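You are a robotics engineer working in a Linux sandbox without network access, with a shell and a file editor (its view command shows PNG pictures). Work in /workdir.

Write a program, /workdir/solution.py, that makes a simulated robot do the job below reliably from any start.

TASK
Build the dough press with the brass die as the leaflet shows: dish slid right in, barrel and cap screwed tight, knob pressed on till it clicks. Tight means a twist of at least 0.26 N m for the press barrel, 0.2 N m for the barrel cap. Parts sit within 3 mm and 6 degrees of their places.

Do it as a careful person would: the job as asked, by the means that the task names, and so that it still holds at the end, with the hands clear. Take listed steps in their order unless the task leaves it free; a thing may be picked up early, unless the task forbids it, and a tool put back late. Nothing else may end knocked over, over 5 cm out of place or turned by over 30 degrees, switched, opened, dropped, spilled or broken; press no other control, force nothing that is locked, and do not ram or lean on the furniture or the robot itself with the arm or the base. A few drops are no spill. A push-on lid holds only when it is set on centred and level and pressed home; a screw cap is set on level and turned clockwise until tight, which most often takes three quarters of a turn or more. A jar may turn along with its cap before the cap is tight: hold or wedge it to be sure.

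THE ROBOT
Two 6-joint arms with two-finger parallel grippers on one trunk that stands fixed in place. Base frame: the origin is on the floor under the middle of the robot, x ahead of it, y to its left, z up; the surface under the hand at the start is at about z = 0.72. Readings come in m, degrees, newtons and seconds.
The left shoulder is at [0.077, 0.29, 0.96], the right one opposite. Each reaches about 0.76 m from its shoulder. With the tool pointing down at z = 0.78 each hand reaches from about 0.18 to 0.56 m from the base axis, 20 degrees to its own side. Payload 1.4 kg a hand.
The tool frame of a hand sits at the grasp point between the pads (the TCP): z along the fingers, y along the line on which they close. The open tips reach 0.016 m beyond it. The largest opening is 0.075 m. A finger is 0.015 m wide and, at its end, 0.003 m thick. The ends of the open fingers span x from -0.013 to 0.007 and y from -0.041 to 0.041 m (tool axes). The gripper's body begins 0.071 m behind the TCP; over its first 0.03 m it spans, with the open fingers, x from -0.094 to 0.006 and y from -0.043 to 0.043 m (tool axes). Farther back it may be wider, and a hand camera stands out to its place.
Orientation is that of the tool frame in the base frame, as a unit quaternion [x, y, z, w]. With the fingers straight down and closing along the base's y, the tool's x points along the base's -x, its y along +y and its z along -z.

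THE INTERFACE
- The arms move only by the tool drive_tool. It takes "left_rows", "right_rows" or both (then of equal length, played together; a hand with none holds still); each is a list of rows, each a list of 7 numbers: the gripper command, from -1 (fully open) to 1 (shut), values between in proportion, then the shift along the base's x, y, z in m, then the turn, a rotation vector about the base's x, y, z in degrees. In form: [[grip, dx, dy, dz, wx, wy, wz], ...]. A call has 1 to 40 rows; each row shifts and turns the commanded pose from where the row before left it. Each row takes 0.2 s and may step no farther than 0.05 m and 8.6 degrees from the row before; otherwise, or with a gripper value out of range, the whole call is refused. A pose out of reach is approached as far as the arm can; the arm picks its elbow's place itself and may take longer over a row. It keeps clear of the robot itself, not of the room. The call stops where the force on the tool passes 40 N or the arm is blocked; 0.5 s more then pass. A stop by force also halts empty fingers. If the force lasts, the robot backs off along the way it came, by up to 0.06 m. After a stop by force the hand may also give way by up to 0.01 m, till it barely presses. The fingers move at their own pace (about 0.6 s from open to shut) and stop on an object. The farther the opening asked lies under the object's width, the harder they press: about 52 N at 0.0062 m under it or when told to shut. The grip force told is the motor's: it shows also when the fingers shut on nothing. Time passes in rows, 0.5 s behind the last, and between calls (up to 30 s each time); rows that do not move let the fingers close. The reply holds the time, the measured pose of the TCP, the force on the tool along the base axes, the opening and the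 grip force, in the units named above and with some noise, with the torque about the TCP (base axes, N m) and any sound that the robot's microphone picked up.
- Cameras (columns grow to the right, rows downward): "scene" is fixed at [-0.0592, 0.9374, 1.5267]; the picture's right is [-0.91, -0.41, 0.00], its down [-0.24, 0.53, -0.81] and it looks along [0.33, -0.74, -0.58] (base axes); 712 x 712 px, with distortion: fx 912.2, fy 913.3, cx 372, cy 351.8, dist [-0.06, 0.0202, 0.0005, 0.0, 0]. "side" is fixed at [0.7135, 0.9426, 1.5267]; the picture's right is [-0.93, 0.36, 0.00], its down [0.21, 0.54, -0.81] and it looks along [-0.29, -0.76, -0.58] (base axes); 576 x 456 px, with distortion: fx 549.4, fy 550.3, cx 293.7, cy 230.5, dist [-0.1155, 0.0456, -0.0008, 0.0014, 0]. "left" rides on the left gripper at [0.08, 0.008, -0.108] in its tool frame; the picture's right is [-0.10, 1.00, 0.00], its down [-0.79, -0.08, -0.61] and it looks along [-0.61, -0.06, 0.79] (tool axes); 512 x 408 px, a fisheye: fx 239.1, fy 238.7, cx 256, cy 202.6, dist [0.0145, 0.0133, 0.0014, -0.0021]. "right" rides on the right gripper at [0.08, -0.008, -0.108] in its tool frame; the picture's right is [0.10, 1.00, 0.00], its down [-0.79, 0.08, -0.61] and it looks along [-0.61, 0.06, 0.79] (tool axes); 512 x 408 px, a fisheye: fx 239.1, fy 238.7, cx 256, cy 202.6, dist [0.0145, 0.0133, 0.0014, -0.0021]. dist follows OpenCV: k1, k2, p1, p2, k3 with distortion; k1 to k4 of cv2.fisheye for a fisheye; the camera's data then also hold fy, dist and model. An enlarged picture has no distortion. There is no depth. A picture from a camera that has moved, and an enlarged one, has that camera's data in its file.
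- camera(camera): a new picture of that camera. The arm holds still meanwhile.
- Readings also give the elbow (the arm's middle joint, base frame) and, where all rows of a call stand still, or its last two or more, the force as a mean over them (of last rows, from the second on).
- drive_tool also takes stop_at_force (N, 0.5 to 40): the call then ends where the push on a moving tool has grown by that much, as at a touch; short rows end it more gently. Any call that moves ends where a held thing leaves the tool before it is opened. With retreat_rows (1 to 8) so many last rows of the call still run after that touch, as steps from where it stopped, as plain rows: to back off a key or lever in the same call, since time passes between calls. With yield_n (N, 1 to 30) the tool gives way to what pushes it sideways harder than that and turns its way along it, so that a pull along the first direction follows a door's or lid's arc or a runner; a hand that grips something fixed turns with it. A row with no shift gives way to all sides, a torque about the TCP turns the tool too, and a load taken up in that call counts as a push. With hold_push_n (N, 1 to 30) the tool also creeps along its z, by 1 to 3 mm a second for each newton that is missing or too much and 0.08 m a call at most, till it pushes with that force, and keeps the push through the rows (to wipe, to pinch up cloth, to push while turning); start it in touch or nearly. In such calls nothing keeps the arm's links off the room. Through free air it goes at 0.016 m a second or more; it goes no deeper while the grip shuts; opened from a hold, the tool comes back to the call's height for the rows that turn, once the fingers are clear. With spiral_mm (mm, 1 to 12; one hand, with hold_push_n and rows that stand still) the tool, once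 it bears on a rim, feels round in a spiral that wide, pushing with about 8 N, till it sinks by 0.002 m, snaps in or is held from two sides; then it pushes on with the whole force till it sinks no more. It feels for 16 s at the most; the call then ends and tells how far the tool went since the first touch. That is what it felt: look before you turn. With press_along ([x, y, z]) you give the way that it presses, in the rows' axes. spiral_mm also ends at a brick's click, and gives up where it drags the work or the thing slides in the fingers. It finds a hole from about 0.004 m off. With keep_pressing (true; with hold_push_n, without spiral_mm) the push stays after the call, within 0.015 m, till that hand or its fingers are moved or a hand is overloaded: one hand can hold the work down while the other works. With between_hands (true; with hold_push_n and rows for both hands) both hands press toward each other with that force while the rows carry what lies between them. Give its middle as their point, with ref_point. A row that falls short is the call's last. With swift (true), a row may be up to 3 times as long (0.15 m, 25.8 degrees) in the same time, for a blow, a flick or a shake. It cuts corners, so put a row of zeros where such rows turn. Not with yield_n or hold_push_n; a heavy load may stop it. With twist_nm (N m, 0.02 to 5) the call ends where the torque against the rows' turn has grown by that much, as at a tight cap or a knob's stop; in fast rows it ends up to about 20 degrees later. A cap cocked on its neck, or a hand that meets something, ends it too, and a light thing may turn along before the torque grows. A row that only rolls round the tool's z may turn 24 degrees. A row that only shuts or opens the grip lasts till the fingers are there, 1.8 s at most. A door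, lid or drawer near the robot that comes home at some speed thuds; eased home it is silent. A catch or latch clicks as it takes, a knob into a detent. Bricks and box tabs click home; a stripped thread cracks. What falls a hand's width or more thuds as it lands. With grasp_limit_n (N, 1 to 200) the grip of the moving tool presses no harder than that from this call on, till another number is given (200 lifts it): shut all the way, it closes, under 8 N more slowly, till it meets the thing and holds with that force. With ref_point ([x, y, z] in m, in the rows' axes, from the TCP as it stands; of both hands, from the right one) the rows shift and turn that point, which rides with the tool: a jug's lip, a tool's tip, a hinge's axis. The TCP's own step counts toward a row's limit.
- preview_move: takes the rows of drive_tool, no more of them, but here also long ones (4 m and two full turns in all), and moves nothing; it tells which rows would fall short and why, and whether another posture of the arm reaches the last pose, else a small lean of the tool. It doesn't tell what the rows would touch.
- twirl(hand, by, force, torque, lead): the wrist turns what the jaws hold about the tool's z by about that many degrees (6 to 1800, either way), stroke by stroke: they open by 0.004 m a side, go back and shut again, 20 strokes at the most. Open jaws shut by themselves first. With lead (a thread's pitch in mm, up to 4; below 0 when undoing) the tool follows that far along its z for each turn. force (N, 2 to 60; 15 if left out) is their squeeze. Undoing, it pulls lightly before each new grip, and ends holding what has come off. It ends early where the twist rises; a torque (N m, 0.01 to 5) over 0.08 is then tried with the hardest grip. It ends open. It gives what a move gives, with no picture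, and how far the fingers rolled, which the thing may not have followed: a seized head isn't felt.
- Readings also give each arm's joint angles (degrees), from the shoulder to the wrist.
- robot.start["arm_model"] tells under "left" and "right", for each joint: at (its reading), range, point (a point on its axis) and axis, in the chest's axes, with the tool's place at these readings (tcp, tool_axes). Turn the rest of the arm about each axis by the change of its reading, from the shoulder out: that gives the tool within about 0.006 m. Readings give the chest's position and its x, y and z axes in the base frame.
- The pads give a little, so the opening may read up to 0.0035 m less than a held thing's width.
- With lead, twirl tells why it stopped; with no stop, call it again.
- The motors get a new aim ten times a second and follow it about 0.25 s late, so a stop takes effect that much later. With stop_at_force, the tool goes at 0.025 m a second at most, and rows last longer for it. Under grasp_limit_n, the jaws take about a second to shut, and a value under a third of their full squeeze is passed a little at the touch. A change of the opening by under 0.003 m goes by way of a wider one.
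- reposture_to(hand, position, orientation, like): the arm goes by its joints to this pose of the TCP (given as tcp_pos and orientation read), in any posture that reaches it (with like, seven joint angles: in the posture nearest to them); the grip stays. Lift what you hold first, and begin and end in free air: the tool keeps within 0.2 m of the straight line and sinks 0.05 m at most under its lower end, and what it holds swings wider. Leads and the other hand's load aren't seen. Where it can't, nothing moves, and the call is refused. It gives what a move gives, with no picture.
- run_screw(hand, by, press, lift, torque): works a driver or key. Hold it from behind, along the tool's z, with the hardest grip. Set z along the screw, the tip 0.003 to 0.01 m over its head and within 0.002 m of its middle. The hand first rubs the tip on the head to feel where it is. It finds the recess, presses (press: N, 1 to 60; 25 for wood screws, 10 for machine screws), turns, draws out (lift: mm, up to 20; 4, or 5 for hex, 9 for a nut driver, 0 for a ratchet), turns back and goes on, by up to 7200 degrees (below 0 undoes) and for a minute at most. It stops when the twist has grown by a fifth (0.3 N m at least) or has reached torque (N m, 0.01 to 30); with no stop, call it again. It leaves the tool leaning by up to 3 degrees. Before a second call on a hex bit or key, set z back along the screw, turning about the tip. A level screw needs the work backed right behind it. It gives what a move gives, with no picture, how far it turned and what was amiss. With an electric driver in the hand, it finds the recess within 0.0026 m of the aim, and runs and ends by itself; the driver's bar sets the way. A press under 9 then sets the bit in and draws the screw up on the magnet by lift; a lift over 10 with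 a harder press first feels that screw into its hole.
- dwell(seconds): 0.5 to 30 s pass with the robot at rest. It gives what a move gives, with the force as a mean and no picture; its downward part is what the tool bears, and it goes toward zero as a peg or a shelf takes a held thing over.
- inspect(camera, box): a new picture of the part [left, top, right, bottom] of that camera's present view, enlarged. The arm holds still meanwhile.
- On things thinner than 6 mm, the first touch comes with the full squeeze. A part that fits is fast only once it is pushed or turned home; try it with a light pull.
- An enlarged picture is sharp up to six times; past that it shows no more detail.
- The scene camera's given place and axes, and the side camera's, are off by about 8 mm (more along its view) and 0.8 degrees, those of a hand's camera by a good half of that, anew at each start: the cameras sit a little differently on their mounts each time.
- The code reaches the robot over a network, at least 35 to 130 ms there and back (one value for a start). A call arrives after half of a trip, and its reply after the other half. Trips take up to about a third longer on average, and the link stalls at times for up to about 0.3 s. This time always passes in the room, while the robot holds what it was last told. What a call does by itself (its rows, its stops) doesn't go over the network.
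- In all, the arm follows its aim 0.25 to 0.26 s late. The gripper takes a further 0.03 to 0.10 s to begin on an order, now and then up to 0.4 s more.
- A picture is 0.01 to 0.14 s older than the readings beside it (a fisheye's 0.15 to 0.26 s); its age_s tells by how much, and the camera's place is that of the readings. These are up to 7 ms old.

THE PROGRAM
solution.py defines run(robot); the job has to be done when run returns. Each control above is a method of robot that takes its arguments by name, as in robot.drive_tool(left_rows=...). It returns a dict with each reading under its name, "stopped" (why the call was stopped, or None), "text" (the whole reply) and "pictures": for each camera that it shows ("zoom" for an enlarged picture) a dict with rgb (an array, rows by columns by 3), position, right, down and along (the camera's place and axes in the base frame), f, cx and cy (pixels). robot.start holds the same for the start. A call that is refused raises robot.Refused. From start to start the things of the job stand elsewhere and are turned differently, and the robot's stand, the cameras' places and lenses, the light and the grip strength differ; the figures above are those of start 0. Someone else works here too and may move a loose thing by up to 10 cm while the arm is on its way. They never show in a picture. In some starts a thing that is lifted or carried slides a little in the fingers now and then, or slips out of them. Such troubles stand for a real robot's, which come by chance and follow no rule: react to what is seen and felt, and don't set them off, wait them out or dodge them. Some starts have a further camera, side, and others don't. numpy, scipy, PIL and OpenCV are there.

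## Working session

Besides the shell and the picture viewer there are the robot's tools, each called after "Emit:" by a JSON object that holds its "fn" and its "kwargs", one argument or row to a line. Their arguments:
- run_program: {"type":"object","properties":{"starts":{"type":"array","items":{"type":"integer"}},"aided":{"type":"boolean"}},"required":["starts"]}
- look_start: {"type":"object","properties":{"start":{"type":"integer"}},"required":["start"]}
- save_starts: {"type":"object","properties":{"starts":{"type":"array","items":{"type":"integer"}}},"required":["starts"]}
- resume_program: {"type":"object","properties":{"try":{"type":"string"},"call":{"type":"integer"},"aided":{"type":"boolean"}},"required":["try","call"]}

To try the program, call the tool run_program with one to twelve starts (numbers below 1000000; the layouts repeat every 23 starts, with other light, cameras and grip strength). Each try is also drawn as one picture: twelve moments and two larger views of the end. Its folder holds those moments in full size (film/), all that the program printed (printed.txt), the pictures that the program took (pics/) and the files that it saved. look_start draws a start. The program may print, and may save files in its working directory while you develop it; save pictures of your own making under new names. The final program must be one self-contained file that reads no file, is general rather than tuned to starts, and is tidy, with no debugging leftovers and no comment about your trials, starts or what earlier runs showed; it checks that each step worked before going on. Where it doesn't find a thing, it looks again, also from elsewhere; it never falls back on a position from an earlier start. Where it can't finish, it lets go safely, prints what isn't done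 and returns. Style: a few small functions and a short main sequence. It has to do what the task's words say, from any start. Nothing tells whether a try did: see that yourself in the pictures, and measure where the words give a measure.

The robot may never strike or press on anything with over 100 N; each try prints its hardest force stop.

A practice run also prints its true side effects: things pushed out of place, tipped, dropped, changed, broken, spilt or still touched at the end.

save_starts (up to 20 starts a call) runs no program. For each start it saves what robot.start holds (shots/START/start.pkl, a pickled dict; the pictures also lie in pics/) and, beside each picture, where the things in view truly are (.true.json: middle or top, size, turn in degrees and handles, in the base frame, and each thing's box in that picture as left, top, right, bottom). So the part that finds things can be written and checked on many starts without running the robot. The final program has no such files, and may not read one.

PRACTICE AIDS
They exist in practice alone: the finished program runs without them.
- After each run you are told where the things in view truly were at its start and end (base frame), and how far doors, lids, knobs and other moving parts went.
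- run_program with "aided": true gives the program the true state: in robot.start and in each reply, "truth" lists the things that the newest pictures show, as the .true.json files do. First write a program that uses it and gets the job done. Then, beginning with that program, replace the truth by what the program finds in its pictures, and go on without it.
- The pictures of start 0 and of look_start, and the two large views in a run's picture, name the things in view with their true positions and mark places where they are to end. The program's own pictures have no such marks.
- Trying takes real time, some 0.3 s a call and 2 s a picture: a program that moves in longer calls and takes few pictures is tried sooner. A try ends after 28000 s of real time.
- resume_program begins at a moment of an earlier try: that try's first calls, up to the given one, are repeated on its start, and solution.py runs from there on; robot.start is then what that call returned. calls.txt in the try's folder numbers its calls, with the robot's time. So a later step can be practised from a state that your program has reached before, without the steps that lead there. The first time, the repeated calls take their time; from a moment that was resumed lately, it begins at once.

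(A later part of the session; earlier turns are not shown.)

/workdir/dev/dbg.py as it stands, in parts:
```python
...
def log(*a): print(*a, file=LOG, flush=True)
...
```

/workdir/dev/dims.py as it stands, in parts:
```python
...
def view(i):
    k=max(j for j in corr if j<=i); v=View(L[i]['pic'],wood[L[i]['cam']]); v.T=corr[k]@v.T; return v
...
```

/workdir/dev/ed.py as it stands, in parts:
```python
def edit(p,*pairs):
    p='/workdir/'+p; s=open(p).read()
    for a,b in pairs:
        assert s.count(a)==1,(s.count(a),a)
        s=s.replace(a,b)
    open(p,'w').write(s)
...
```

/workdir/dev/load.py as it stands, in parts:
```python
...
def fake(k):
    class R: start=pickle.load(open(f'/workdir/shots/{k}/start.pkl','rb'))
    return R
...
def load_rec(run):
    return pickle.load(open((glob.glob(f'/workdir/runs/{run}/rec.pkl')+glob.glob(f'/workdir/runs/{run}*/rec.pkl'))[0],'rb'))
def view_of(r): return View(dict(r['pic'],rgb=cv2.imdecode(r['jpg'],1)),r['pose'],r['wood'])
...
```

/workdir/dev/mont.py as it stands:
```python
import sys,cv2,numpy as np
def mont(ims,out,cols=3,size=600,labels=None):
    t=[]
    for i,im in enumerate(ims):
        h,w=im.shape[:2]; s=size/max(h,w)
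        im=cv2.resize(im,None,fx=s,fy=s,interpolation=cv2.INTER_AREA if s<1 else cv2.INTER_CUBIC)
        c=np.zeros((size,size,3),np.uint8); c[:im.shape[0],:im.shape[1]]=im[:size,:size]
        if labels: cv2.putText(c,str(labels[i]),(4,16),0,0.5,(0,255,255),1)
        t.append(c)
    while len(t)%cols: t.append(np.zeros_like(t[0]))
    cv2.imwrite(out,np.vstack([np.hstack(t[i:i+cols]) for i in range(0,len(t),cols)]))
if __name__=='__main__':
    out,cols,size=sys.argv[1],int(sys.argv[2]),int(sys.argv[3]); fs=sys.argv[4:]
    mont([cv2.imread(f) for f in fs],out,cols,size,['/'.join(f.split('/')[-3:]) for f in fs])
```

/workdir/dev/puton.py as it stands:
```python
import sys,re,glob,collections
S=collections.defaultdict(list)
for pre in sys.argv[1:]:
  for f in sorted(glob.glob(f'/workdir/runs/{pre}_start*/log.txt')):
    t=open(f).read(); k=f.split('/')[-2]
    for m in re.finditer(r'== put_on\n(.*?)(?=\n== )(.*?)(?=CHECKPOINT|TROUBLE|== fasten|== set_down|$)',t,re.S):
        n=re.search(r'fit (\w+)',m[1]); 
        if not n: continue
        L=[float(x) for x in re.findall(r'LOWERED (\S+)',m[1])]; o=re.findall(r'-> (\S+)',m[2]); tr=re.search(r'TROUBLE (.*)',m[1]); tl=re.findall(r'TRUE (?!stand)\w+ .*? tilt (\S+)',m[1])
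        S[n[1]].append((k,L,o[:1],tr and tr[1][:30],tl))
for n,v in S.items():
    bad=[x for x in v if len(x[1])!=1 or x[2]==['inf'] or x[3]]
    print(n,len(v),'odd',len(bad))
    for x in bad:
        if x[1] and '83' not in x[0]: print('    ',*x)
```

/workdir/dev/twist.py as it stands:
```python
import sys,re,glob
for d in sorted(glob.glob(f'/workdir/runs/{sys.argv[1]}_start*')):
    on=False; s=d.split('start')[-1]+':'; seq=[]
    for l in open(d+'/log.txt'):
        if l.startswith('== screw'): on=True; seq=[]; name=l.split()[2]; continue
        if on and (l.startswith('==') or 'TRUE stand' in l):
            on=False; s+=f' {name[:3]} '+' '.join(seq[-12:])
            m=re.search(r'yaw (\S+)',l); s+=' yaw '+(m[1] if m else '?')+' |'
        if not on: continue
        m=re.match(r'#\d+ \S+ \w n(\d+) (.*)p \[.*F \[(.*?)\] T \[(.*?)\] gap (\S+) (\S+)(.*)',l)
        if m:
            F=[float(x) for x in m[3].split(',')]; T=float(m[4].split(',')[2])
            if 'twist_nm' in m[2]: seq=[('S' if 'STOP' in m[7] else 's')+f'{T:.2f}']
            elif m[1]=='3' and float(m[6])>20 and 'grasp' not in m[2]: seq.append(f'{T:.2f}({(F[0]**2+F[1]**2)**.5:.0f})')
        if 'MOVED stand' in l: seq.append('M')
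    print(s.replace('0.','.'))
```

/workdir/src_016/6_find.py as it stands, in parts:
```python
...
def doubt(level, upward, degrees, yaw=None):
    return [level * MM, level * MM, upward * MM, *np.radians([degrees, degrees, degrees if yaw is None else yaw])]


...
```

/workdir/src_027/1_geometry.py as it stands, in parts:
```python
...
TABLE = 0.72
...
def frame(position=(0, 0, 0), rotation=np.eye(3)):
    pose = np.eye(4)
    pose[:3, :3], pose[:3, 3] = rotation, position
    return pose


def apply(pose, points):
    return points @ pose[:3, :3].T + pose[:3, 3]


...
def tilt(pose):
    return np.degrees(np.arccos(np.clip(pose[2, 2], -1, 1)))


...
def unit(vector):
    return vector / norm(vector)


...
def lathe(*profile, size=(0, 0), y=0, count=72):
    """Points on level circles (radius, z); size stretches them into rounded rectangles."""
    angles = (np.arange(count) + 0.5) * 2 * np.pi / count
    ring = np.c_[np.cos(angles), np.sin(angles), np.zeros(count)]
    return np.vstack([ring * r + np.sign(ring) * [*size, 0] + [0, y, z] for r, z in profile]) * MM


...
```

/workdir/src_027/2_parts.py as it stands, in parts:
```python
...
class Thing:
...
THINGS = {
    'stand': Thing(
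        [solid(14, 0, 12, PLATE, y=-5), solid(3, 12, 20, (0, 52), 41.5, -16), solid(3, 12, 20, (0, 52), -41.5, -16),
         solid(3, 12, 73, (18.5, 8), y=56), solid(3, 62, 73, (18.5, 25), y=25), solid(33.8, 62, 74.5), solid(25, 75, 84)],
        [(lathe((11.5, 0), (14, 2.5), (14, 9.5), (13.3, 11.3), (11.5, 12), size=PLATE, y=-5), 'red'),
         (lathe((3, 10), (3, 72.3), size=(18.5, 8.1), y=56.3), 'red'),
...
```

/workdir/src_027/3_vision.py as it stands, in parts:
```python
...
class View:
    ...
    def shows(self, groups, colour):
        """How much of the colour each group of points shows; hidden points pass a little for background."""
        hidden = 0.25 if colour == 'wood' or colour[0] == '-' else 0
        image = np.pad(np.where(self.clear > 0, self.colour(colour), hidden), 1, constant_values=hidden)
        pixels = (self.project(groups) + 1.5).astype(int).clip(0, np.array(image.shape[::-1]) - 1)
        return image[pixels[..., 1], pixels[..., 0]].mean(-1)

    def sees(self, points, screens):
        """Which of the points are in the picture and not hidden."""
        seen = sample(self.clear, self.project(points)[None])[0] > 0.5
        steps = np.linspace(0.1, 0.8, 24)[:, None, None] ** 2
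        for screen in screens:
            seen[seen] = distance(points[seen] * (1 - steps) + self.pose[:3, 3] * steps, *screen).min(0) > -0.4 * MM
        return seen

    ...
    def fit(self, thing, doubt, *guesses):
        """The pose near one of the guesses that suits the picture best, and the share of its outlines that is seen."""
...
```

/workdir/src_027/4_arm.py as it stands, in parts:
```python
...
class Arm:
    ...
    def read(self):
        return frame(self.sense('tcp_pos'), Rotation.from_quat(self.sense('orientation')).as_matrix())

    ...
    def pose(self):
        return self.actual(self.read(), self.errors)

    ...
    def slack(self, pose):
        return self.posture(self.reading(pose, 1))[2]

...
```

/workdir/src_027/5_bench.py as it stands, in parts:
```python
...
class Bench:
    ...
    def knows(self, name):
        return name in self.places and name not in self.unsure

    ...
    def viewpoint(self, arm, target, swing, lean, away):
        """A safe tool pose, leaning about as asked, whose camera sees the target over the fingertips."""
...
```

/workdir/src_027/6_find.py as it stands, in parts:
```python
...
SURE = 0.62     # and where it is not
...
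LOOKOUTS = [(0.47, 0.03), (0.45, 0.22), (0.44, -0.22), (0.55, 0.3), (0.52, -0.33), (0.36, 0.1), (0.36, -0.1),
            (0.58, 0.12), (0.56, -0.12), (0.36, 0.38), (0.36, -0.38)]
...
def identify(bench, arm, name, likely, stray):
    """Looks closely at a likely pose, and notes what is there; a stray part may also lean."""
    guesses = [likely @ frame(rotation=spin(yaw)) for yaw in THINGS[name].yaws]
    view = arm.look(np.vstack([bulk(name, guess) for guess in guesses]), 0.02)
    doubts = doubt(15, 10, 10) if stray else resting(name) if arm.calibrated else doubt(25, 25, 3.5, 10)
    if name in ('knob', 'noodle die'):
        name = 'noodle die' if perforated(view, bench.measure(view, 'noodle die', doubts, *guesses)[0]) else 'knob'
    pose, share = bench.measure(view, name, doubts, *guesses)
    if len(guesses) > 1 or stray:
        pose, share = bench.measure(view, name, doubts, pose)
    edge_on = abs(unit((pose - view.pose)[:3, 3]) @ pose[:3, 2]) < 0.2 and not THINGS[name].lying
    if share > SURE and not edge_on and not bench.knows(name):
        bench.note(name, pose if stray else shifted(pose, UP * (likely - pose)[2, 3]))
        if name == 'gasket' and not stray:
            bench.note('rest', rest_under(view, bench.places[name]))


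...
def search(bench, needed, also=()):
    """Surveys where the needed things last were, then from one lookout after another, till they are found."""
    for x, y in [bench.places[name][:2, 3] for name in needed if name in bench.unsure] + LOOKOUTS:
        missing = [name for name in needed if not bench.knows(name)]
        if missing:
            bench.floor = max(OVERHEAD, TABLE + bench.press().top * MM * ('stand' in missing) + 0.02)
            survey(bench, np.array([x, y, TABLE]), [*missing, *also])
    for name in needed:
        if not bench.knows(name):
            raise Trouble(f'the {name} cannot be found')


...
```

View /tmp/o.png

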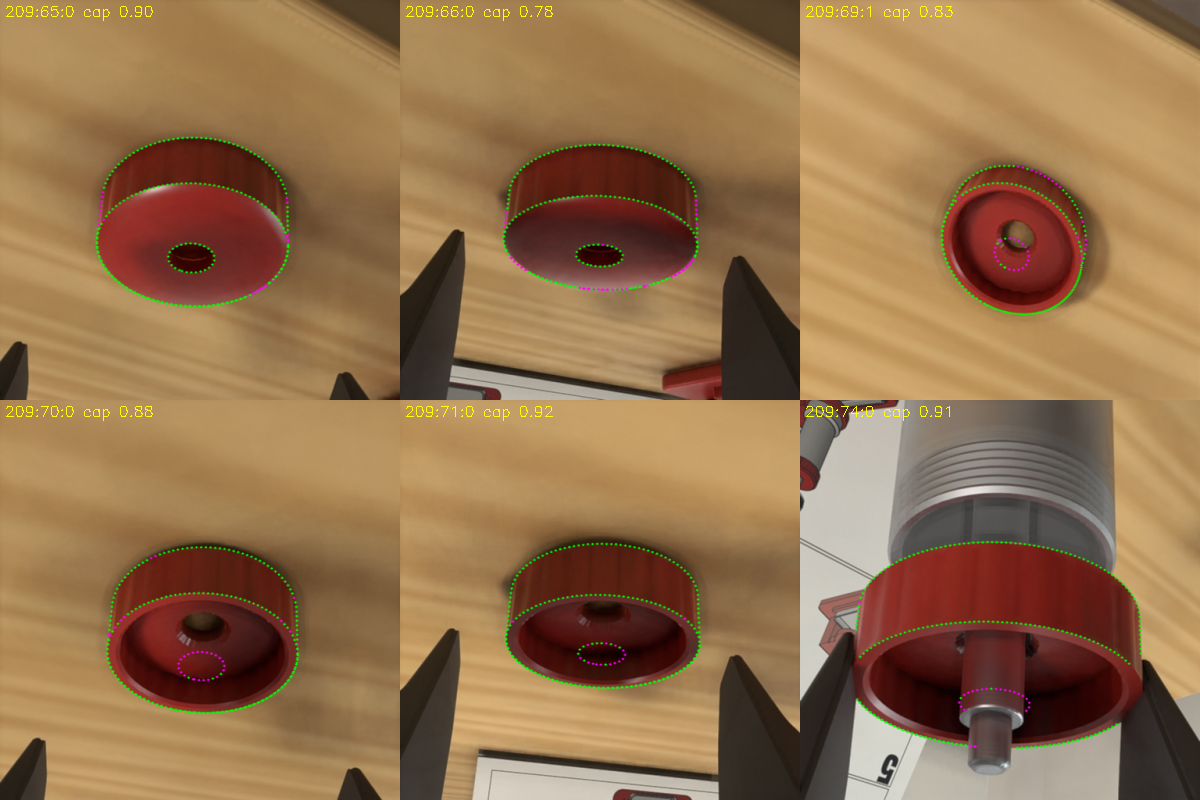

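```bash
cd /workdir && python3 - <<'E'
import glob,re,pickle,os
from collections import Counter
tot=0;starts=0
for d in sorted(glob.glob('runs/0[12][0-9]_start*')):
    f=d+'/log.txt'
    if not os.path.exists(f): continue
    L=open(f).read().split('\n')
    if not any('CHECKPOINT prep' in l for l in L): continue
    starts+=1
    ev=[]
    for i,l in enumerate(L):
        if 'left the tool' in l:
            m=re.match(r'#(\d+).*? p \[(.*?)\]',l); z=float(m[2].split(',')[2])-720
            nm=next((re.search(r'the (\w+) is not between',x)[1] for x in L[i:i+8] if 'not between' in x),None)
            ev.append((int(m[1]),nm,round(z)))
    if not ev or not os.path.exists(d+'/rec.pkl'): continue
    R=pickle.load(open(d+'/rec.pkl','rb'))
    out=[]
    for c,nm,z in ev:
        t=next((r['truth'][nm] for r in R if nm in r.get('truth',{}) and r['truth'][nm]['call']>c+3),None)
        out.append(f"{nm} h{z} "+(f"t{t['tilt']:.0f} z{t['centre'][2]*1e3-720:.0f}" if t else '?'))
    print(d[5:],'; '.join(out))
print(starts)
E
grep -c "^#" runs/027_start211/log.txt; grep -E "CHECKPOINT" runs/027_start211/log.txt | tr '\n' ' '
```

```text
019_start11 dish h144 t0 z9
019_start14 knob h300 t0 z12
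019_start4 barrel h259 t84 z34
019_start6 barrel h193 t0 z54
020_start19 cap h44 t0 z8
020_start6 cap h228 t0 z8
021_start10 dish h67 t146 z-677
022_start38 plunger h70 t96 z-708
023_start51 cap h39 t0 z8
023_start53 cap h166 t0 z8
023_start57 cap h41 t0 z8
025_start116 cap h40 t0 z8
025_start83 None h54 ?
027_start209 cap h164 ?
027_start210 die h139 ?; die h46 ?
101
708
CHECKPOINT prep call 50 CHECKPOINT dish call 129 CHECKPOINT die call 159 CHECKPOINT gasket call 192 CHECKPOINT barrel call 325 CHECKPOINT plunger call 432 CHECKPOINT cap call 637 CHECKPOINT knob call 799 
```

```bash
cd /workdir && python3 dev/puton.py 027 2>&1 | cut -c1-300 | head -30; python3 dev/twist.py 027 | cut -c1-250 | head -30; grep -c snap runs/027_start*/log.txt | tr '\n' ' '
```

```text
die 11 odd 0
gasket 11 odd 0
barrel 12 odd 1
     027_start202 [5.9, 1.0] ['inf'] None []
plunger 11 odd 1
     027_start211 [89.2, 88.9, 88.7, 91.0, 2.0] ['-0.0'] None []
cap 16 odd 9
     027_start200 [2.6, -0.3] ['6.6'] None []
     027_start201 [27.3, 27.9, -0.8] ['6.4'] None []
     027_start209 [40.7, 5.9, 5.3, 5.4, 5.7, 5.7, 5.2, 5.9, 5.3, 5.6, 5.9, 5.7, 5.7, 5.4, 5.6, 5.2] [] the cap does not go into its p []
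     027_start209 [4.9, 5.3, 5.4, 6.0, 5.4, 5.7, 5.9, 5.8, 5.6, 5.2, 5.5, 5.8, 5.6, 5.5, 5.7] [] the cap does not go into its p []
     027_start209 [5.5, 5.2, 5.1, 5.3, 5.5, 4.9, 5.5, 5.5, 7.9, 5.9, 5.8, 5.5, 5.8, 5.7, 5.2] [] the cap does not go into its p []
     027_start209 [5.7, 5.6, 5.2, 5.9, 5.2, 5.7, 5.7, 5.6, 5.4, 5.8, 5.3, 5.5, 5.6, 5.8, 5.4] [] the cap does not go into its p []
     027_start209 [5.2, 5.2, 5.7, 5.4, 5.8, 5.5, 5.5, 5.6, 5.2, 5.7, 5.6, 5.7, 5.6, 5.3, 5.4] [] the cap does not go into its p []
     027_start209 [5.3, 5.4, 5.6, 5.9, 5.6, 5.3, 5.6, 5.7, 5.0, 5.5, 5.6, 5.9, 5.3, 5.6, 5.1] [] the cap does not go into its p []
     027_start211 [29.6, 4.8, 4.2, 3.1, 2.3] ['6.7'] None []
knob 10 odd 2
     027_start207 [10.0, 1.3] ['0.2'] None []
     027_start211 [9.8, 9.8, 10.0, 9.7, 9.9, 9.8, 7.9, 10.0, 7.9, 10.0, 0.2] ['0.4'] None []
200: bar S-.09 .20(2) .30(0) .22(2) .22(0) .35(2) .47(4) .56(4) yaw ? | cap S-.14 .25(3) .34(3) .35(3) .27(2) .24(3) .44(3) .48(3) .53(1) yaw ? |
201: bar S-.10 .13(1) .25(1) .44(2) .54(3) yaw ? | cap S-.10 .25(1) .28(1) .26(1) .29(3) .32(2) .50(1) .57(1) yaw ? |
202: bar S-.01 .16(1) .29(2) .42(3) .41(3) .33(2) .30(1) .60(3) yaw ? | cap S-.17 .12(1) .24(2) .23(1) .26(1) .39(2) .52(3) yaw ? |
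203: bar S-.12 .23(3) .36(2) .44(3) .52(3) yaw ? | cap S-.20 .18(2) .18(3) .20(2) .20(2) .25(1) .26(3) .32(2) .34(3) .59(4) yaw ? |
204: bar S.02 .12(0) .39(3) .39(3) .67(6) yaw ? | cap S-.16 .21(0) .30(1) .30(1) .31(1) .31(2) .37(1) .59(1) yaw ? |
205: bar S-.11 .16(1) .36(4) .48(1) .64(3) yaw ? | cap S-.15 .17(2) .26(2) .31(2) .34(2) .33(3) .34(3) .62(2) yaw ? |
206:
207: bar S-.01 .15(1) .30(2) .36(2) .26(1) .22(1) .40(1) .53(2) yaw ? | cap S-.20 .13(1) .22(1) .24(1) .30(3) .28(0) .39(3) .54(1) yaw ? |
208: bar S-.08 .16(3) .19(2) .30(1) .37(1) .47(2) .63(3) yaw ? | cap S-.01 .15(2) .22(2) .27(2) .31(2) .23(2) .57(5) yaw ? |
209: bar S.01 .21(3) .31(1) .37(2) .43(2) .37(2) .23(1) .24(2) .55(3) yaw ? |
210: bar S-.12 .10(4) .23(2) .38(2) .48(1) .62(2) yaw ? | cap S-.23 .22(2) .20(3) .29(1) .25(2) .27(3) .42(4) .55(2) yaw ? |
211: bar S-.11 .22(2) .33(1) .47(1) .61(3) yaw ? | cap S-.19 .20(2) .23(1) .23(1) .38(2) .21(1) .34(2) .36(2) .19(4) .48(3) .71(5) yaw ? |
runs/027_start200/log.txt:1 runs/027_start201/log.txt:1 runs/027_start202/log.txt:1 runs/027_start203/log.txt:1 runs/027_start204/log.txt:1 runs/027_start205/log.txt:1 runs/027_start206/log.txt:0 runs/027_start207/log.txt:1 runs/027_start208/log.txt:1 runs/027_start209/log.txt:0 runs/027_start210/log.txt:1 runs/027_start211/log.txt:1 
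```

```bash
cd /workdir && python3 dev/sq.py 027_start211 "plan_round plunger" 22 | cut -c1-1100; python3 dev/sq.py 027_start211 "plan_round knob" 8 | cut -c1-1300
```

```text
== plan_round plunger; cost plunger 6.0; -> ['right', 'lean 55 yaw -7', 37]
== take plunger <57 plunger .93 m[-1.7 1.1 -0.8]> <58 plunger .94 m[-0.5 1.4 1.6]>
== put_on <59 plunger .89 m[-0.1 -0.3 -4.8]> <59 press .92 m[1.8 1.1 -0.4]>
SLID plunger [4 0 3 0 -1 0] <60 plunger .93 m[-0.3 -0.2 .2]> <60 press .90 m[-0.6 .2 .1]>; L89.2 <61 plunger .92 m[-2.6 -1.6 .1]> <61 press .88 m[0.7 -1.5 -0.1]>; L88.9 <62 plunger .89 m[-3.6 -2 .1]> <62 press .91 m[0.5 .2 .1]>
SLID plunger [2 0 -3 0 2 0]; L88.7 <63 plunger .86 m[-2.1 -1.1 0]> <63 press .86 m[-1 .9 .2]>; L91.0 <64 plunger .85 m[-0.1 0 0]> <64 press .89 m[-0.1 -0.1 -0.2]>; L2.0
== over_seat plunger <65 plunger .84 m[-0.8 .3 .6]> <65 press .77 m[-1.7 -0.5 .5]>; -> -0.0
CHECKPOINT plunger call 432
== plan_round cap; cost cap 4.8; -> ['right', 'lean 45 yaw 20', 9]
== take cap <66 cap .85 m[0 -0.2 1.1]> <67 cap .73 m[-0.2 .9 1.7]>
== put_on <68 cap .64 m[-0.5 0 -0.2]> <68 press .83 m[2.3 -1.3 -0.4]> <69 cap .65 m[-0.3 -0.1 0]> <69 press .87 m[0.1 -0.3 -0.2]>; L29.6 <70 cap .63 m[-0.2 -0.2 .1]> <70 press .87 m[-0.3 -0.4 .4]>; L4.8 <71 cap .72 m[-0.2 -0.1 0]> <71 press .81 m[-0.6 .5 .1]>; L4.2 <72 cap .74 m[-0.2 -0.1 .1]> <72 press .78 m[-0.4 .1 .4]>; L3.1 <73 cap .69 m[0 -0.1 0]> <73 press .80 m[0.3 -0.3 -0.1]>; L2.3
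== over_seat cap <74 cap .86 m[1 -0.2 2.4]> <74 press .91 m[0.4 -0.7 -1]>; -> 6.7
== fasten cap
== plan_strokes cap; cost cap 8.8; -> ['right', 45, 69, -11]
== over_seat cap <75 cap .82 m[0.6 2.2 2.8]> <75 press .87 m[0.4 1.8 -0.5]>; -> 6.6
== screw cap
#624 r n18 {twist_nm: 0.25} p [561,-42,904] F [-1.4,0.1,0.8] T [0.11,-0.06,-0.19] gap 54.3 46.0 TQ7
== over_seat cap <76 cap .87 m[-1.1 .3 -1.8]> <76 press .87 m[-1.5 0 .5]>; -> 1.0
CHECKPOINT cap call 637
== plan_round knob; cost knob 5.5; -> ['left', 'lean 50 yaw 1', -32]
== take knob <77 knob .81 m[-2.1 1.2 .9]> <78 knob .84 m[-0.3 .3 .4]>
== put_on <79 knob .92 m[0.1 .4 .2]> <79 press .93 m[0.4 -1.8 .9]> <80 knob .81 m[-0.7 .3 .1]> <80 press .88 m[-0.7 .1 .9]>; L9.8 <81 knob .88 m[-0.6 .4 0]> <81 press .89 m[0.2 .3 -0.4]>; L9.8 <82 knob .84 m[-0.1 .1 0]> <82 press .88 m[0.5 1.2 .2]>; L10.0 <83 knob .84 m[0.1 0 0]> <83 press .91 m[0.6 .6 .2]>; L9.7 <84 knob .87 m[0 0 0]> <84 press .88 m[-0.2 -0.3 -0.1]>; L9.9 <85 knob .85 m[0.1 0 0]> <85 press .91 m[-0.2 -0.2 0]>; L9.8 <86 knob .85 m[0.1 -0.1 0]> <86 press .90 m[-0.4 -1 -0.2]>; L7.9 <87 knob .83 m[0.5 -0.3 .1]> <87 press .88 m[0.3 .7 .1]>; L10.0 <88 knob .88 m[0.2 -0.2 0]> <88 press .90 m[0 -0.1 -0.1]>; L7.9 <89 knob .90 m[0.4 -0.3 .1]> <89 press .90 m[0.1 .7 .3]>; L10.0 <90 knob .90 m[0.5 -0.4 0]> <90 press .88 m[-0.5 -1.3 -0.1]>
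#795 l n3 p [552,-29,966] F [0.9,0.1,2.6] T [0.0,0.08,-0.02] gap 40.5 47.5 heard: snap; L0.2
== plan_round knob; cost knob 5.5; -> ['left', 'lean 50 yaw 1', -32]
== take knob <77 knob .81 m[-2.1 1.2 .9]> <78 knob .84 m[-0.3 .3 .4]>
== put_on <79 knob .92 m[0.1 .4 .2]> <79 press .93 m[0.4 -1.8 .9]> <80 knob .81 m[-0.7 .3 .1]> <80 press .88 m[-0.7 .1 .9]>; L9.8 <81 knob .88 m[-0.6 .4 0]> <81 press .89 m[0.2 .3 -0.4]>; L9.8 <82 knob .84 m[-0.1 .1 0]> <82 press .88 m[0.5 1.2 .2]>; L10.0 <83 knob .84 m[0.1 0 0]> <83 press .91 m[0.6 .6 .2]>; L9.7 <84 knob .87 m[0 0 0]> <84 press .88 m[-0.2 -0.3 -0.1]>; L9.9 <85 knob .85 m[0.1 0 0]> <85 press .91 m[-0.2 -0.2 0]>; L9.8 <86 knob .85 m[0.1 -0.1 0]> <86 press .90 m[-0.4 -1 -0.2]>; L7.9 <87 knob .83 m[0.5 -0.3 .1]> <87 press .88 m[0.3 .7 .1]>; L10.0 <88 knob .88 m[0.2 -0.2 0]> <88 press .90 m[0 -0.1 -0.1]>; L7.9 <89 knob .90 m[0.4 -0.3 .1]> <89 press .90 m[0.1 .7 .3]>; L10.0 <90 knob .90 m[0.5 -0.4 0]> <90 press .88 m[-0.5 -1.3 -0.1]>
#795 l n3 p [552,-29,966] F [0.9,0.1,2.6] T [0.0,0.08,-0.02] gap 40.5 47.5 heard: snap; L0.2
== over_seat knob <91 knob .79 m[1 .2 .3]> <91 press .88 m[0.3 .3 0]>; -> 0.4
CHECKPOINT knob call 799
END calls 800 cpu 100
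```

```bash
cd /workdir && cat > dev/ringstat.py <<'E'
exec(open('/workdir/dev/load.py').read())
rows=[]
for d in sorted(glob.glob('runs/02[3-7]_start*')):
    if not os.path.exists(d+'/rec.pkl'): continue
    R=pickle.load(open(d+'/rec.pkl','rb'))
    for i,r in enumerate(R):
        if not r['tag'].startswith('survey') or not r['fits']: continue
        f=r['fits'][-1]; name=f['name']; pose,share=f['out']
        if share<0.55 or name not in THINGS: continue
        v=view_of(r); v.clear=np.unpackbits(f['clear'])[:v.clear.size].reshape(v.clear.shape).astype(np.float32)
        th=THINGS[name]
        woods=[float(v.shows(apply(pose,p),c)) for p,c in th.patches if c=='wood']
        t=r['truth'].get(name); err=norm(np.array(t['centre'][:2])-pose[:2,3])*1e3 if t else -1
        seen=v.sees(apply(pose,th.skin),[]).mean()
        stray=f['doubt'][0,0]==0.015
        rows.append((d[5:],i,name,share,max(woods) if woods else -1,seen,err,stray,tilt(pose)))
pickle.dump(rows,open('/tmp/rows.pkl','wb'))
for n in THINGS:
    x=[r for r in rows if r[2]==n]
    if x: print(n,len(x),'wood',np.percentile([r[4] for r in x],[0,2,10,50]),'seen',np.percentile([r[5] for r in x],[0,2,10,50]))
for r in rows:
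    if 0<=r[4]<0.6 or r[5]<0.7 or r[6]>40: print(r[0],r[1],r[2],'share %.2f wood %.2f seen %.2f err %.0f stray %d tilt %.0f'%r[3:])
E
time python3 dev/ringstat.py
```

```text
dish 60 wood [0.3  0.34 0.49 1.  ] seen [0.38 0.58 0.95 1.  ]
die 56 wood [0.62 0.63 0.73 1.  ] seen [0.47 0.52 0.75 1.  ]
gasket 57 wood [-1. -1. -1. -1.] seen [0.46 0.5  1.   1.  ]
barrel 50 wood [0.75 0.83 0.87 0.94] seen [1. 1. 1. 1.]
plunger 50 wood [0.95 0.95 0.98 1.  ] seen [0.54 0.66 0.78 1.  ]
cap 56 wood [0.64 0.65 0.68 0.87] seen [1. 1. 1. 1.]
knob 56 wood [0.86 1.   1.   1.  ] seen [1. 1. 1. 1.]
noodle die 46 wood [0.67 0.67 0.72 1.  ] seen [0.58 0.61 0.67 1.  ]
023_start51 27 dish share 0.60 wood 0.38 seen 1.00 err 734 stray 0 tilt 0
023_start51 28 dish share 0.57 wood 0.38 seen 1.00 err 733 stray 0 tilt 0
023_start53 25 noodle die share 0.68 wood 0.67 seen 0.62 err 12 stray 0 tilt 0
023_start56 21 plunger share 0.96 wood 1.00 seen 0.67 err 10 stray 0 tilt 0
023_start58 28 noodle die share 0.68 wood 0.72 seen 0.64 err 4 stray 0 tilt 0
023_start63 19 die share 0.90 wood 0.62 seen 0.47 err 8 stray 0 tilt 0
024_start28 28 dish share 0.57 wood 0.38 seen 1.00 err 734 stray 0 tilt 1
024_start63 20 die share 0.87 wood 0.62 seen 0.51 err 9 stray 0 tilt 0
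025_start75 25 noodle die share 0.88 wood 0.72 seen 0.68 err 12 stray 0 tilt 0
025_start75 28 dish share 0.69 wood 0.50 seen 0.60 err 569 stray 0 tilt 0
025_start78 45 gasket share 0.73 wood -1.00 seen 0.67 err 8 stray 0 tilt 0
025_start82 18 die share 0.74 wood 0.67 seen 0.58 err 10 stray 0 tilt 0
025_start82 21 plunger share 0.88 wood 0.95 seen 0.54 err 14 stray 0 tilt 0
025_start87 28 noodle die share 0.66 wood 0.67 seen 0.58 err 3 stray 0 tilt 0
025_start88 28 dish share 0.60 wood 0.33 seen 0.81 err 799 stray 0 tilt 1
025_start89 21 gasket share 0.88 wood -1.00 seen 0.46 err 13 stray 0 tilt 0
026_start4 78 die share 0.79 wood 0.67 seen 0.60 err 35 stray 1 tilt 4
026_start4 106 gasket share 0.67 wood -1.00 seen 1.00 err 596 stray 1 tilt 34
026_start4 124 gasket share 0.70 wood -1.00 seen 1.00 err 596 stray 1 tilt 34
026_start87 18 die share 0.80 wood 0.72 seen 0.68 err 4 stray 0 tilt 0
026_start87 27 noodle die share 0.56 wood 0.72 seen 0.65 err 3 stray 0 tilt 0
026_start89 20 gasket share 0.86 wood -1.00 seen 0.47 err 13 stray 0 tilt 0
027_start202 27 noodle die share 0.68 wood 0.72 seen 0.66 err -1 stray 0 tilt 0
027_start206 29 dish share 0.72 wood 0.49 seen 0.57 err -1 stray 0 tilt 0
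027_start206 39 dish share 0.61 wood 0.49 seen 0.38 err -1 stray 1 tilt 17
027_start206 40 dish share 0.72 wood 0.30 seen 0.97 err -1 stray 1 tilt 21
real	0m11.981s
user	0m10.735s
sys	0m1.209s
```

```bash
cd /workdir && sed -i "s/woods=\[.*/woods=[float(v.shows(apply(pose,th.patches[-1][0]),'-'+th.colour))]/; s/02\[3-7\]_start/02[0-7]_start/; s/if 0<=r\[4\]<0.6 or r\[5\]<0.7 or r\[6\]>40/if r[4]<0.62 or r[6]>40 or (r[2]=='dish' and r[4]<.8)/" dev/ringstat.py && python3 dev/ringstat.py; python3 - <<'E'
exec(open('/workdir/dev/load.py').read())
b=Bench(fake(0))
for x in (.3,.33,.45,.58,.62):
    print(x,[round(b.arms[int(y<0)].slack(b.viewpoint(b.arms[int(y<0)],frame([x,y,TABLE]),0,20,.4))*1e3) for y in (-.5,-.42,-.2,-.01,0,.2,.42,.5)])
for j in fake(0).start['arm_model']['left']['joints'] if 'joints' in fake(0).start['arm_model']['left'] else []: print(j['range'],j['at'])
E
sed -n 1,150p src/1_geometry.py | grep -E "^def |^class " -A1 | grep -v "^--" | cut -c1-150
```

```text
dish 101 wood [0.33 0.38 0.52 1.  ] seen [0.38 0.58 0.97 1.  ]
die 87 wood [0.53 0.62 0.79 1.  ] seen [0.26 0.5  0.91 1.  ]
gasket 92 wood [0.58 0.58 0.76 1.  ] seen [0.4  0.47 1.   1.  ]
barrel 119 wood [0.19 0.25 0.65 0.97] seen [0.22 0.33 0.93 1.  ]
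plunger 112 wood [0.13 0.14 0.36 0.99] seen [0.51 0.59 0.76 1.  ]
cap 86 wood [0.67 0.71 0.77 0.95] seen [1. 1. 1. 1.]
knob 86 wood [0.81 1.   1.   1.  ] seen [1. 1. 1. 1.]
noodle die 71 wood [0.62 0.67 0.67 1.  ] seen [0.52 0.59 0.68 1.  ]
020_start13 75 plunger share 0.66 wood 0.35 seen 1.00 err 209 stray 1 tilt 89
020_start17 19 die share 0.97 wood 0.53 seen 0.26 err 7 stray 0 tilt 0
021_start0 40 dish share 0.87 wood 0.44 seen 0.58 err 330 stray 1 tilt 19
021_start0 48 dish share 0.57 wood 0.48 seen 1.00 err 380 stray 1 tilt 13
021_start0 49 dish share 0.57 wood 0.62 seen 0.65 err 328 stray 1 tilt 31
021_start0 50 dish share 0.85 wood 0.72 seen 1.00 err 3 stray 1 tilt 13
021_start10 36 dish share 0.65 wood 0.46 seen 1.00 err 72 stray 1 tilt 5
021_start10 43 dish share 0.57 wood 1.00 seen 1.00 err 292 stray 1 tilt 30
021_start10 47 dish share 0.67 wood 0.46 seen 0.98 err 72 stray 1 tilt 2
021_start15 70 plunger share 0.57 wood 1.00 seen 1.00 err 591 stray 1 tilt 31
021_start15 97 plunger share 0.64 wood 0.36 seen 0.96 err 524 stray 1 tilt 104
021_start15 100 plunger share 0.66 wood 0.13 seen 0.66 err 532 stray 1 tilt 102
021_start15 103 plunger share 0.66 wood 0.22 seen 0.94 err 532 stray 1 tilt 100
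021_start15 107 plunger share 0.66 wood 0.66 seen 0.78 err 554 stray 1 tilt 96
021_start15 110 plunger share 0.56 wood 0.53 seen 1.00 err 528 stray 1 tilt 105
021_start15 111 plunger share 0.66 wood 1.00 seen 1.00 err 591 stray 1 tilt 46
021_start16 42 dish share 0.88 wood 0.68 seen 1.00 err 6 stray 1 tilt 15
021_start16 75 gasket share 0.67 wood 0.60 seen 1.00 err 510 stray 1 tilt 39
021_start16 124 gasket share 0.76 wood 0.73 seen 1.00 err 509 stray 1 tilt 40
021_start16 171 barrel share 0.59 wood 0.78 seen 1.00 err 265 stray 1 tilt 30
021_start16 187 barrel share 0.60 wood 0.85 seen 1.00 err 258 stray 1 tilt 32
021_start16 196 barrel share 0.55 wood 1.00 seen 1.00 err 218 stray 1 tilt 23
021_start16 207 barrel share 0.61 wood 0.25 seen 0.33 err 179 stray 1 tilt 85
021_start16 212 barrel share 0.58 wood 1.00 seen 1.00 err 264 stray 1 tilt 25
021_start16 220 barrel share 0.60 wood 0.79 seen 1.00 err 265 stray 1 tilt 30
021_start16 236 barrel share 0.56 wood 0.76 seen 1.00 err 258 stray 1 tilt 31
021_start16 245 barrel share 0.61 wood 1.00 seen 1.00 err 259 stray 1 tilt 23
021_start16 255 barrel share 0.58 wood 0.25 seen 0.33 err 175 stray 1 tilt 85
021_start16 261 barrel share 0.61 wood 1.00 seen 1.00 err 258 stray 1 tilt 25
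021_start16 285 barrel share 0.58 wood 0.81 seen 1.00 err 258 stray 1 tilt 31
021_start16 304 barrel share 0.63 wood 0.25 seen 0.33 err 175 stray 1 tilt 85
021_start16 324 barrel share 0.57 wood 0.81 seen 1.00 err 259 stray 1 tilt 30
021_start16 373 barrel share 0.57 wood 0.82 seen 1.00 err 258 stray 1 tilt 31
021_start16 382 barrel share 0.61 wood 1.00 seen 1.00 err 258 stray 1 tilt 23
021_start18 58 barrel share 0.58 wood 0.36 seen 0.83 err 458 stray 1 tilt 92
021_start18 89 barrel share 0.56 wood 1.00 seen 1.00 err 413 stray 1 tilt 31
021_start18 106 barrel share 0.60 wood 0.39 seen 0.69 err 455 stray 1 tilt 92
021_start18 110 barrel share 0.58 wood 0.19 seen 0.42 err 659 stray 1 tilt 77
021_start18 123 barrel share 0.63 wood 0.75 seen 1.00 err 437 stray 1 tilt 29
021_start18 137 barrel share 0.59 wood 0.29 seen 0.87 err 458 stray 1 tilt 92
021_start18 168 barrel share 0.59 wood 0.71 seen 1.00 err 438 stray 1 tilt 30
021_start18 189 barrel share 0.56 wood 0.21 seen 0.42 err 659 stray 1 tilt 77
021_start18 218 barrel share 0.57 wood 0.77 seen 1.00 err 435 stray 1 tilt 30
021_start18 251 barrel share 0.58 wood 1.00 seen 1.00 err 417 stray 1 tilt 29
021_start18 266 barrel share 0.57 wood 1.00 seen 1.00 err 405 stray 1 tilt 30
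021_start21 52 barrel share 0.89 wood 0.82 seen 1.00 err 44 stray 1 tilt 93
021_start21 66 plunger share 0.58 wood 0.55 seen 1.00 err 278 stray 1 tilt 85
021_start21 67 plunger share 0.59 wood 0.55 seen 1.00 err 298 stray 1 tilt 101
021_start21 76 plunger share 0.70 wood 0.26 seen 0.51 err 319 stray 1 tilt 86
021_start21 97 plunger share 0.65 wood 0.51 seen 1.00 err 303 stray 1 tilt 96
021_start21 117 plunger share 0.55 wood 0.51 seen 1.00 err 318 stray 1 tilt 92
021_start21 134 plunger share 0.67 wood 0.39 seen 1.00 err 306 stray 1 tilt 99
021_start21 142 plunger share 0.62 wood 1.00 seen 1.00 err 458 stray 1 tilt 45
021_start21 154 plunger share 0.69 wood 0.58 seen 1.00 err 304 stray 1 tilt 103
021_start5 72 barrel share 0.57 wood 0.90 seen 1.00 err 517 stray 1 tilt 32
021_start5 73 barrel share 0.59 wood 0.33 seen 0.71 err 489 stray 1 tilt 105
021_start5 87 barrel share 0.61 wood 0.25 seen 0.53 err 599 stray 1 tilt 94
021_start5 92 barrel share 0.56 wood 0.97 seen 0.96 err 510 stray 1 tilt 26
021_start5 121 barrel share 0.57 wood 0.86 seen 1.00 err 508 stray 1 tilt 31
021_start5 141 barrel share 0.57 wood 1.00 seen 0.94 err 492 stray 1 tilt 26
021_start5 170 barrel share 0.56 wood 0.83 seen 1.00 err 511 stray 1 tilt 32
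021_start5 190 barrel share 0.58 wood 0.95 seen 0.94 err 493 stray 1 tilt 26
021_start5 219 barrel share 0.57 wood 0.87 seen 1.00 err 509 stray 1 tilt 31
021_start5 224 barrel share 0.74 wood 0.25 seen 0.22 err 251 stray 1 tilt 90
021_start5 229 barrel share 0.83 wood 0.25 seen 0.33 err 341 stray 1 tilt 88
021_start8 53 barrel share 0.92 wood 0.81 seen 1.00 err 69 stray 1 tilt 94
021_start8 67 plunger share 0.60 wood 0.44 seen 1.00 err 410 stray 1 tilt 100
021_start8 69 plunger share 0.56 wood 0.44 seen 1.00 err 407 stray 1 tilt 96
021_start8 85 plunger share 0.58 wood 0.35 seen 0.91 err 396 stray 1 tilt 94
021_start8 100 plunger share 0.78 wood 0.15 seen 0.68 err 416 stray 1 tilt 101
021_start8 103 plunger share 0.60 wood 0.28 seen 0.99 err 410 stray 1 tilt 86
021_start8 108 plunger share 0.62 wood 1.00 seen 1.00 err 498 stray 1 tilt 43
021_start8 131 plunger share 0.58 wood 0.36 seen 0.96 err 399 stray 1 tilt 102
021_start8 146 plunger share 0.69 wood 0.14 seen 0.59 err 402 stray 1 tilt 104
021_start8 154 plunger share 0.62 wood 1.00 seen 1.00 err 496 stray 1 tilt 38
021_start8 164 plunger share 0.59 wood 1.00 seen 1.00 err 496 stray 1 tilt 42
021_start8 177 plunger share 0.59 wood 0.44 seen 1.00 err 400 stray 1 tilt 98
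021_start8 192 plunger share 0.67 wood 0.13 seen 0.64 err 404 stray 1 tilt 102
022_start26 20 gasket share 0.88 wood 0.58 seen 0.40 err 16 stray 0 tilt 0
022_start38 23 knob share 0.66 wood 1.00 seen 1.00 err 104 stray 0 tilt 1
022_start38 55 plunger share 0.89 wood 0.94 seen 1.00 err 65 stray 1 tilt 100
022_start38 65 plunger share 0.72 wood 0.16 seen 0.76 err 282 stray 1 tilt 101
022_start38 68 plunger share 0.56 wood 0.33 seen 0.98 err 270 stray 1 tilt 106
022_start38 69 plunger share 0.55 wood 1.00 seen 1.00 err 364 stray 1 tilt 100
022_start38 72 plunger share 0.68 wood 1.00 seen 1.00 err 340 stray 1 tilt 38
022_start38 83 plunger share 0.71 wood 1.00 seen 1.00 err 341 stray 1 tilt 37
023_start50 17 dish share 0.72 wood 0.77 seen 0.78 err 24 stray 0 tilt 0
023_start51 27 dish share 0.60 wood 0.41 seen 1.00 err 734 stray 0 tilt 0
023_start51 28 dish share 0.57 wood 0.40 seen 1.00 err 733 stray 0 tilt 0
024_start28 28 dish share 0.57 wood 0.38 seen 1.00 err 734 stray 0 tilt 1
025_start75 28 dish share 0.69 wood 0.52 seen 0.60 err 569 stray 0 tilt 0
025_start88 28 dish share 0.60 wood 0.33 seen 0.81 err 799 stray 0 tilt 1
025_start89 21 gasket share 0.88 wood 0.58 seen 0.46 err 13 stray 0 tilt 0
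026_start4 106 gasket share 0.67 wood 0.61 seen 1.00 err 596 stray 1 tilt 34
026_start4 124 gasket share 0.70 wood 0.58 seen 1.00 err 596 stray 1 tilt 34
027_start206 29 dish share 0.72 wood 0.52 seen 0.57 err -1 stray 0 tilt 0
027_start206 39 dish share 0.61 wood 0.50 seen 0.38 err -1 stray 1 tilt 17
027_start206 40 dish share 0.72 wood 0.34 seen 0.97 err -1 stray 1 tilt 21
0.3 [45, 23, 23, 63, 64, 22, 23, 44]
0.33 [48, 34, 33, 65, 65, 33, 33, 47]
0.45 [67, 66, 66, 65, 64, 65, 65, 66]
0.58 [126, 125, 124, 148, 147, 124, 124, 127]
0.62 [113, 94, 136, 102, 106, 136, 94, 113]
class Trouble(Exception):
    """A step did not work."""
def turn(vector):
    return Rotation.from_rotvec(vector).as_matrix()
def spin(degrees):
    return turn(UP * np.radians(degrees))
def frame(position=(0, 0, 0), rotation=np.eye(3)):
    pose = np.eye(4)
def apply(pose, points):
    return points @ pose[:3, :3].T + pose[:3, 3]
def shifted(pose, shift):
    return frame(pose[:3, 3] + shift, pose[:3, :3])
def nudged(pose, step):
    """The pose shifted by step[:3] and turned about its own origin by step[3:]."""
def offset(pose, base):
    """The step that nudges base to pose."""
def swung(pose, point, rotation):
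    return frame(point - rotation @ point, rotation) @ pose
def tilt(pose):
    return np.degrees(np.arccos(np.clip(pose[2, 2], -1, 1)))
def righted(rotation):
    """The nearest rotation whose z points up."""
def heading(vector):
    return np.degrees(np.arctan2(vector[1], vector[0]))
def unit(vector):
    return vector / norm(vector)
def across(vector, way):
    return vector - way * (vector @ way)
def beyond(vector, length):
    """The part of a vector that exceeds the length."""
def ramp(value, low, high):
    return np.clip((value - low) / (high - low), 0, 1)
def tool(yaw, lean):
    """Fingers pointing down, leaned forward towards the heading yaw, closing on a level line."""
def drawn_back(pose, length):
    """The tool pose moved back, half way between along the fingers and straight up."""
def along(path, pace, turning=6):
    """Poses along the path, at most pace metres and turning degrees apart."""
def lathe(*profile, size=(0, 0), y=0, count=72):
    """Points on level circles (radius, z); size stretches them into rounded rectangles."""
def solid(radius, bottom, top, size=(0, 0), x=0, y=0):
    """An upright cylinder, or with size an upright box with rounded corners."""
def surface(part):
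    """Evenly spaced points round a solid's foot, waist and top."""
def as_balls(pose, points):
    return np.pad(apply(pose, points), ((0, 0), (0, 1)))
def distance(points, pose, solids):
    """How far each point lies outside the solids, which stand at pose."""
```

```bash
cd /workdir && python3 - <<'E'
exec(open('/workdir/dev/ed.py').read())
edit('src/6_find.py',
("""    edge_on = abs(unit((pose - view.pose)[:3, 3]) @ pose[:3, 2]) < 0.2 and not THINGS[name].lying
    if share > SURE and not edge_on and not bench.knows(name):
""","""    edge_on = abs(unit((pose - view.pose)[:3, 3]) @ pose[:3, 2]) < 0.2 and not THINGS[name].lying
    stands_out = view.shows(apply(pose, THINGS[name].patches[-1][0]), '-' + THINGS[name].colour) > 0.56
    if share > SURE and stands_out and not edge_on and not bench.knows(name):
"""),
("""    for x, y in [bench.places[name][:2, 3] for name in needed if name in bench.unsure] + LOOKOUTS:
""","""    lost = [bench.places[name][:2, 3].clip((0.3, -0.5), (0.62, 0.5)) for name in needed if name in bench.unsure]
    for x, y in lost + LOOKOUTS:
"""))
E
grep -E "^#40[2-9]|^#41[0-2]|==|TROUBLE" runs/027_start209/log.txt | grep -A22 "^#402" | cut -c1-110; cat dev/drop.py | head -30; python3 - <<'E'
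exec(open('/workdir/dev/load.py').read())
R=load_rec('027_start209')
# edge support of the mouth ring for several radii
for i in (65,66,69,70,71):
    r=R[i]; v=view_of(r); pose=r['fits'][-1]['out'][0]
    print(i,[round(v.fit(Thing([],[(lathe((rad,15.3)),'any')]),doubt(.3,.3,.3),pose)[1],2) for rad in (22,23,23.5,24,24.5,25,25.5)])
E
```

```text
#402 638.3 r n15  p [352.5, -116.6, 884.0] F [0.3, 0.1, -0.1] T [-0.02, 0.0, -0.01] gap 0.1 37.0 STOP stopped 
#403 639.6 r n2  p [351.6, -117.7, 883.0] F [-0.1, 0.3, 0.7] T [0.03, 0.0, 0.03] gap 69.1 0.0  
#404 642.0 r n9  p [342.4, -124.7, 929.1] F [0.3, 0.2, -0.2] T [0.0, -0.01, -0.02] gap 69.1 0.1  
TROUBLE the cap is not between the fingers
== clear_hands
#405 645.1 r n12  p [274.9, -391.3, 970.5] F [-1.0, 0.4, -0.7] T [0.0, 0.01, -0.03] gap 69.1 0.1  
#406 649.1 l n16  p [386.0, 19.8, 1023.8] F [-1.1, 0.8, -0.1] T [-0.01, -0.04, 0.0] gap 74.9 0.0  
== over_seat cap
== survey ['cap']
#408 654.5 l n16  p [300.1, 378.5, 970.8] F [-0.9, -1.4, 0.3] T [0.0, -0.02, -0.01] gap 74.9 0.1  
#409 657.2 r n10  p [251.3, -217.1, 982.0] F [-1.2, -0.7, -0.7] T [-0.05, -0.01, 0.03] gap 4.8 0.1  
== plan_round cap
== take cap
#412 661.9 r n10  p [343.0, -263.2, 784.2] F [-0.3, 0.2, 0.9] T [-0.01, 0.02, -0.01] gap 74.4 0.0  
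== put_on
TROUBLE the cap does not go into its place
== clear_hands
== set_down
== plan_round cap
== take cap
== put_on
TROUBLE the cap does not go into its place
== clear_hands
# deliberately opens the hand somewhere on a carry, to try the recovery
_travel=Bench.travel; TODO=[None]
def _drop_travel(bench,arm,goal):
    if TODO[0] is None:
        rng=np.random.default_rng(int(arm.lens['rgb'].sum())); TODO[0]={n:rng.uniform(.05,.95) for n in PARTS if rng.random()<DROPS.get(n,0)}; log('DROPS',TODO[0])
    if arm.load not in TODO[0]: return _travel(bench,arm,goal)
    poses=along([arm.pose(),*bench.way(arm,goal)],0.03); aims=[arm.reading(p) for p in poses]; k=int(TODO[0].pop(arm.load)*len(poses)); log('DROPPING',arm.load,(poses[min(k,len(poses)-1)][:3,3]*1e3).round())
    steps=[offset(a,l) for l,a in zip(aims,aims[1:])]+[STILL]*3; g=1-2*min(arm.opening+.012,OPEN)/OPEN
    arm.state=arm.robot.drive_tool(**{arm.side+'_rows':[[1. if i<k else float(g),*map(float,s[:3]),*map(float,np.degrees(s[3:]))] for i,s in enumerate(steps[:40])]})
    arm.state=arm.robot.drive_tool(**{arm.side+'_rows':[[1.,0,0,0,0,0,0]]*4})
    arm.check_grip()
Bench.travel=_drop_travel
DROPS=dict(dish=.25,die=.3,gasket=.3,barrel=1,plunger=1,cap=.5,knob=.7)
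@guarded
def run(robot): _run(robot)
65 [np.float64(0.14), np.float64(0.11), np.float64(0.12), np.float64(0.16), np.float64(0.18), np.float64(0.16), np.float64(0.33)]
66 [np.float64(0.19), np.float64(0.19), np.float64(0.18), np.float64(0.2), np.float64(0.25), np.float64(0.33), np.float64(0.37)]
69 [np.float64(0.22), np.float64(0.46), np.float64(0.47), np.float64(0.97), np.float64(0.5), np.float64(0.77), np.float64(0.33)]
70 [np.float64(0.37), np.float64(0.42), np.float64(0.59), np.float64(0.99), np.float64(0.41), np.float64(0.93), np.float64(0.35)]
71 [np.float64(0.38), np.float64(0.52), np.float64(0.65), np.float64(0.96), np.float64(0.73), np.float64(0.86), np.float64(0.59)]
```

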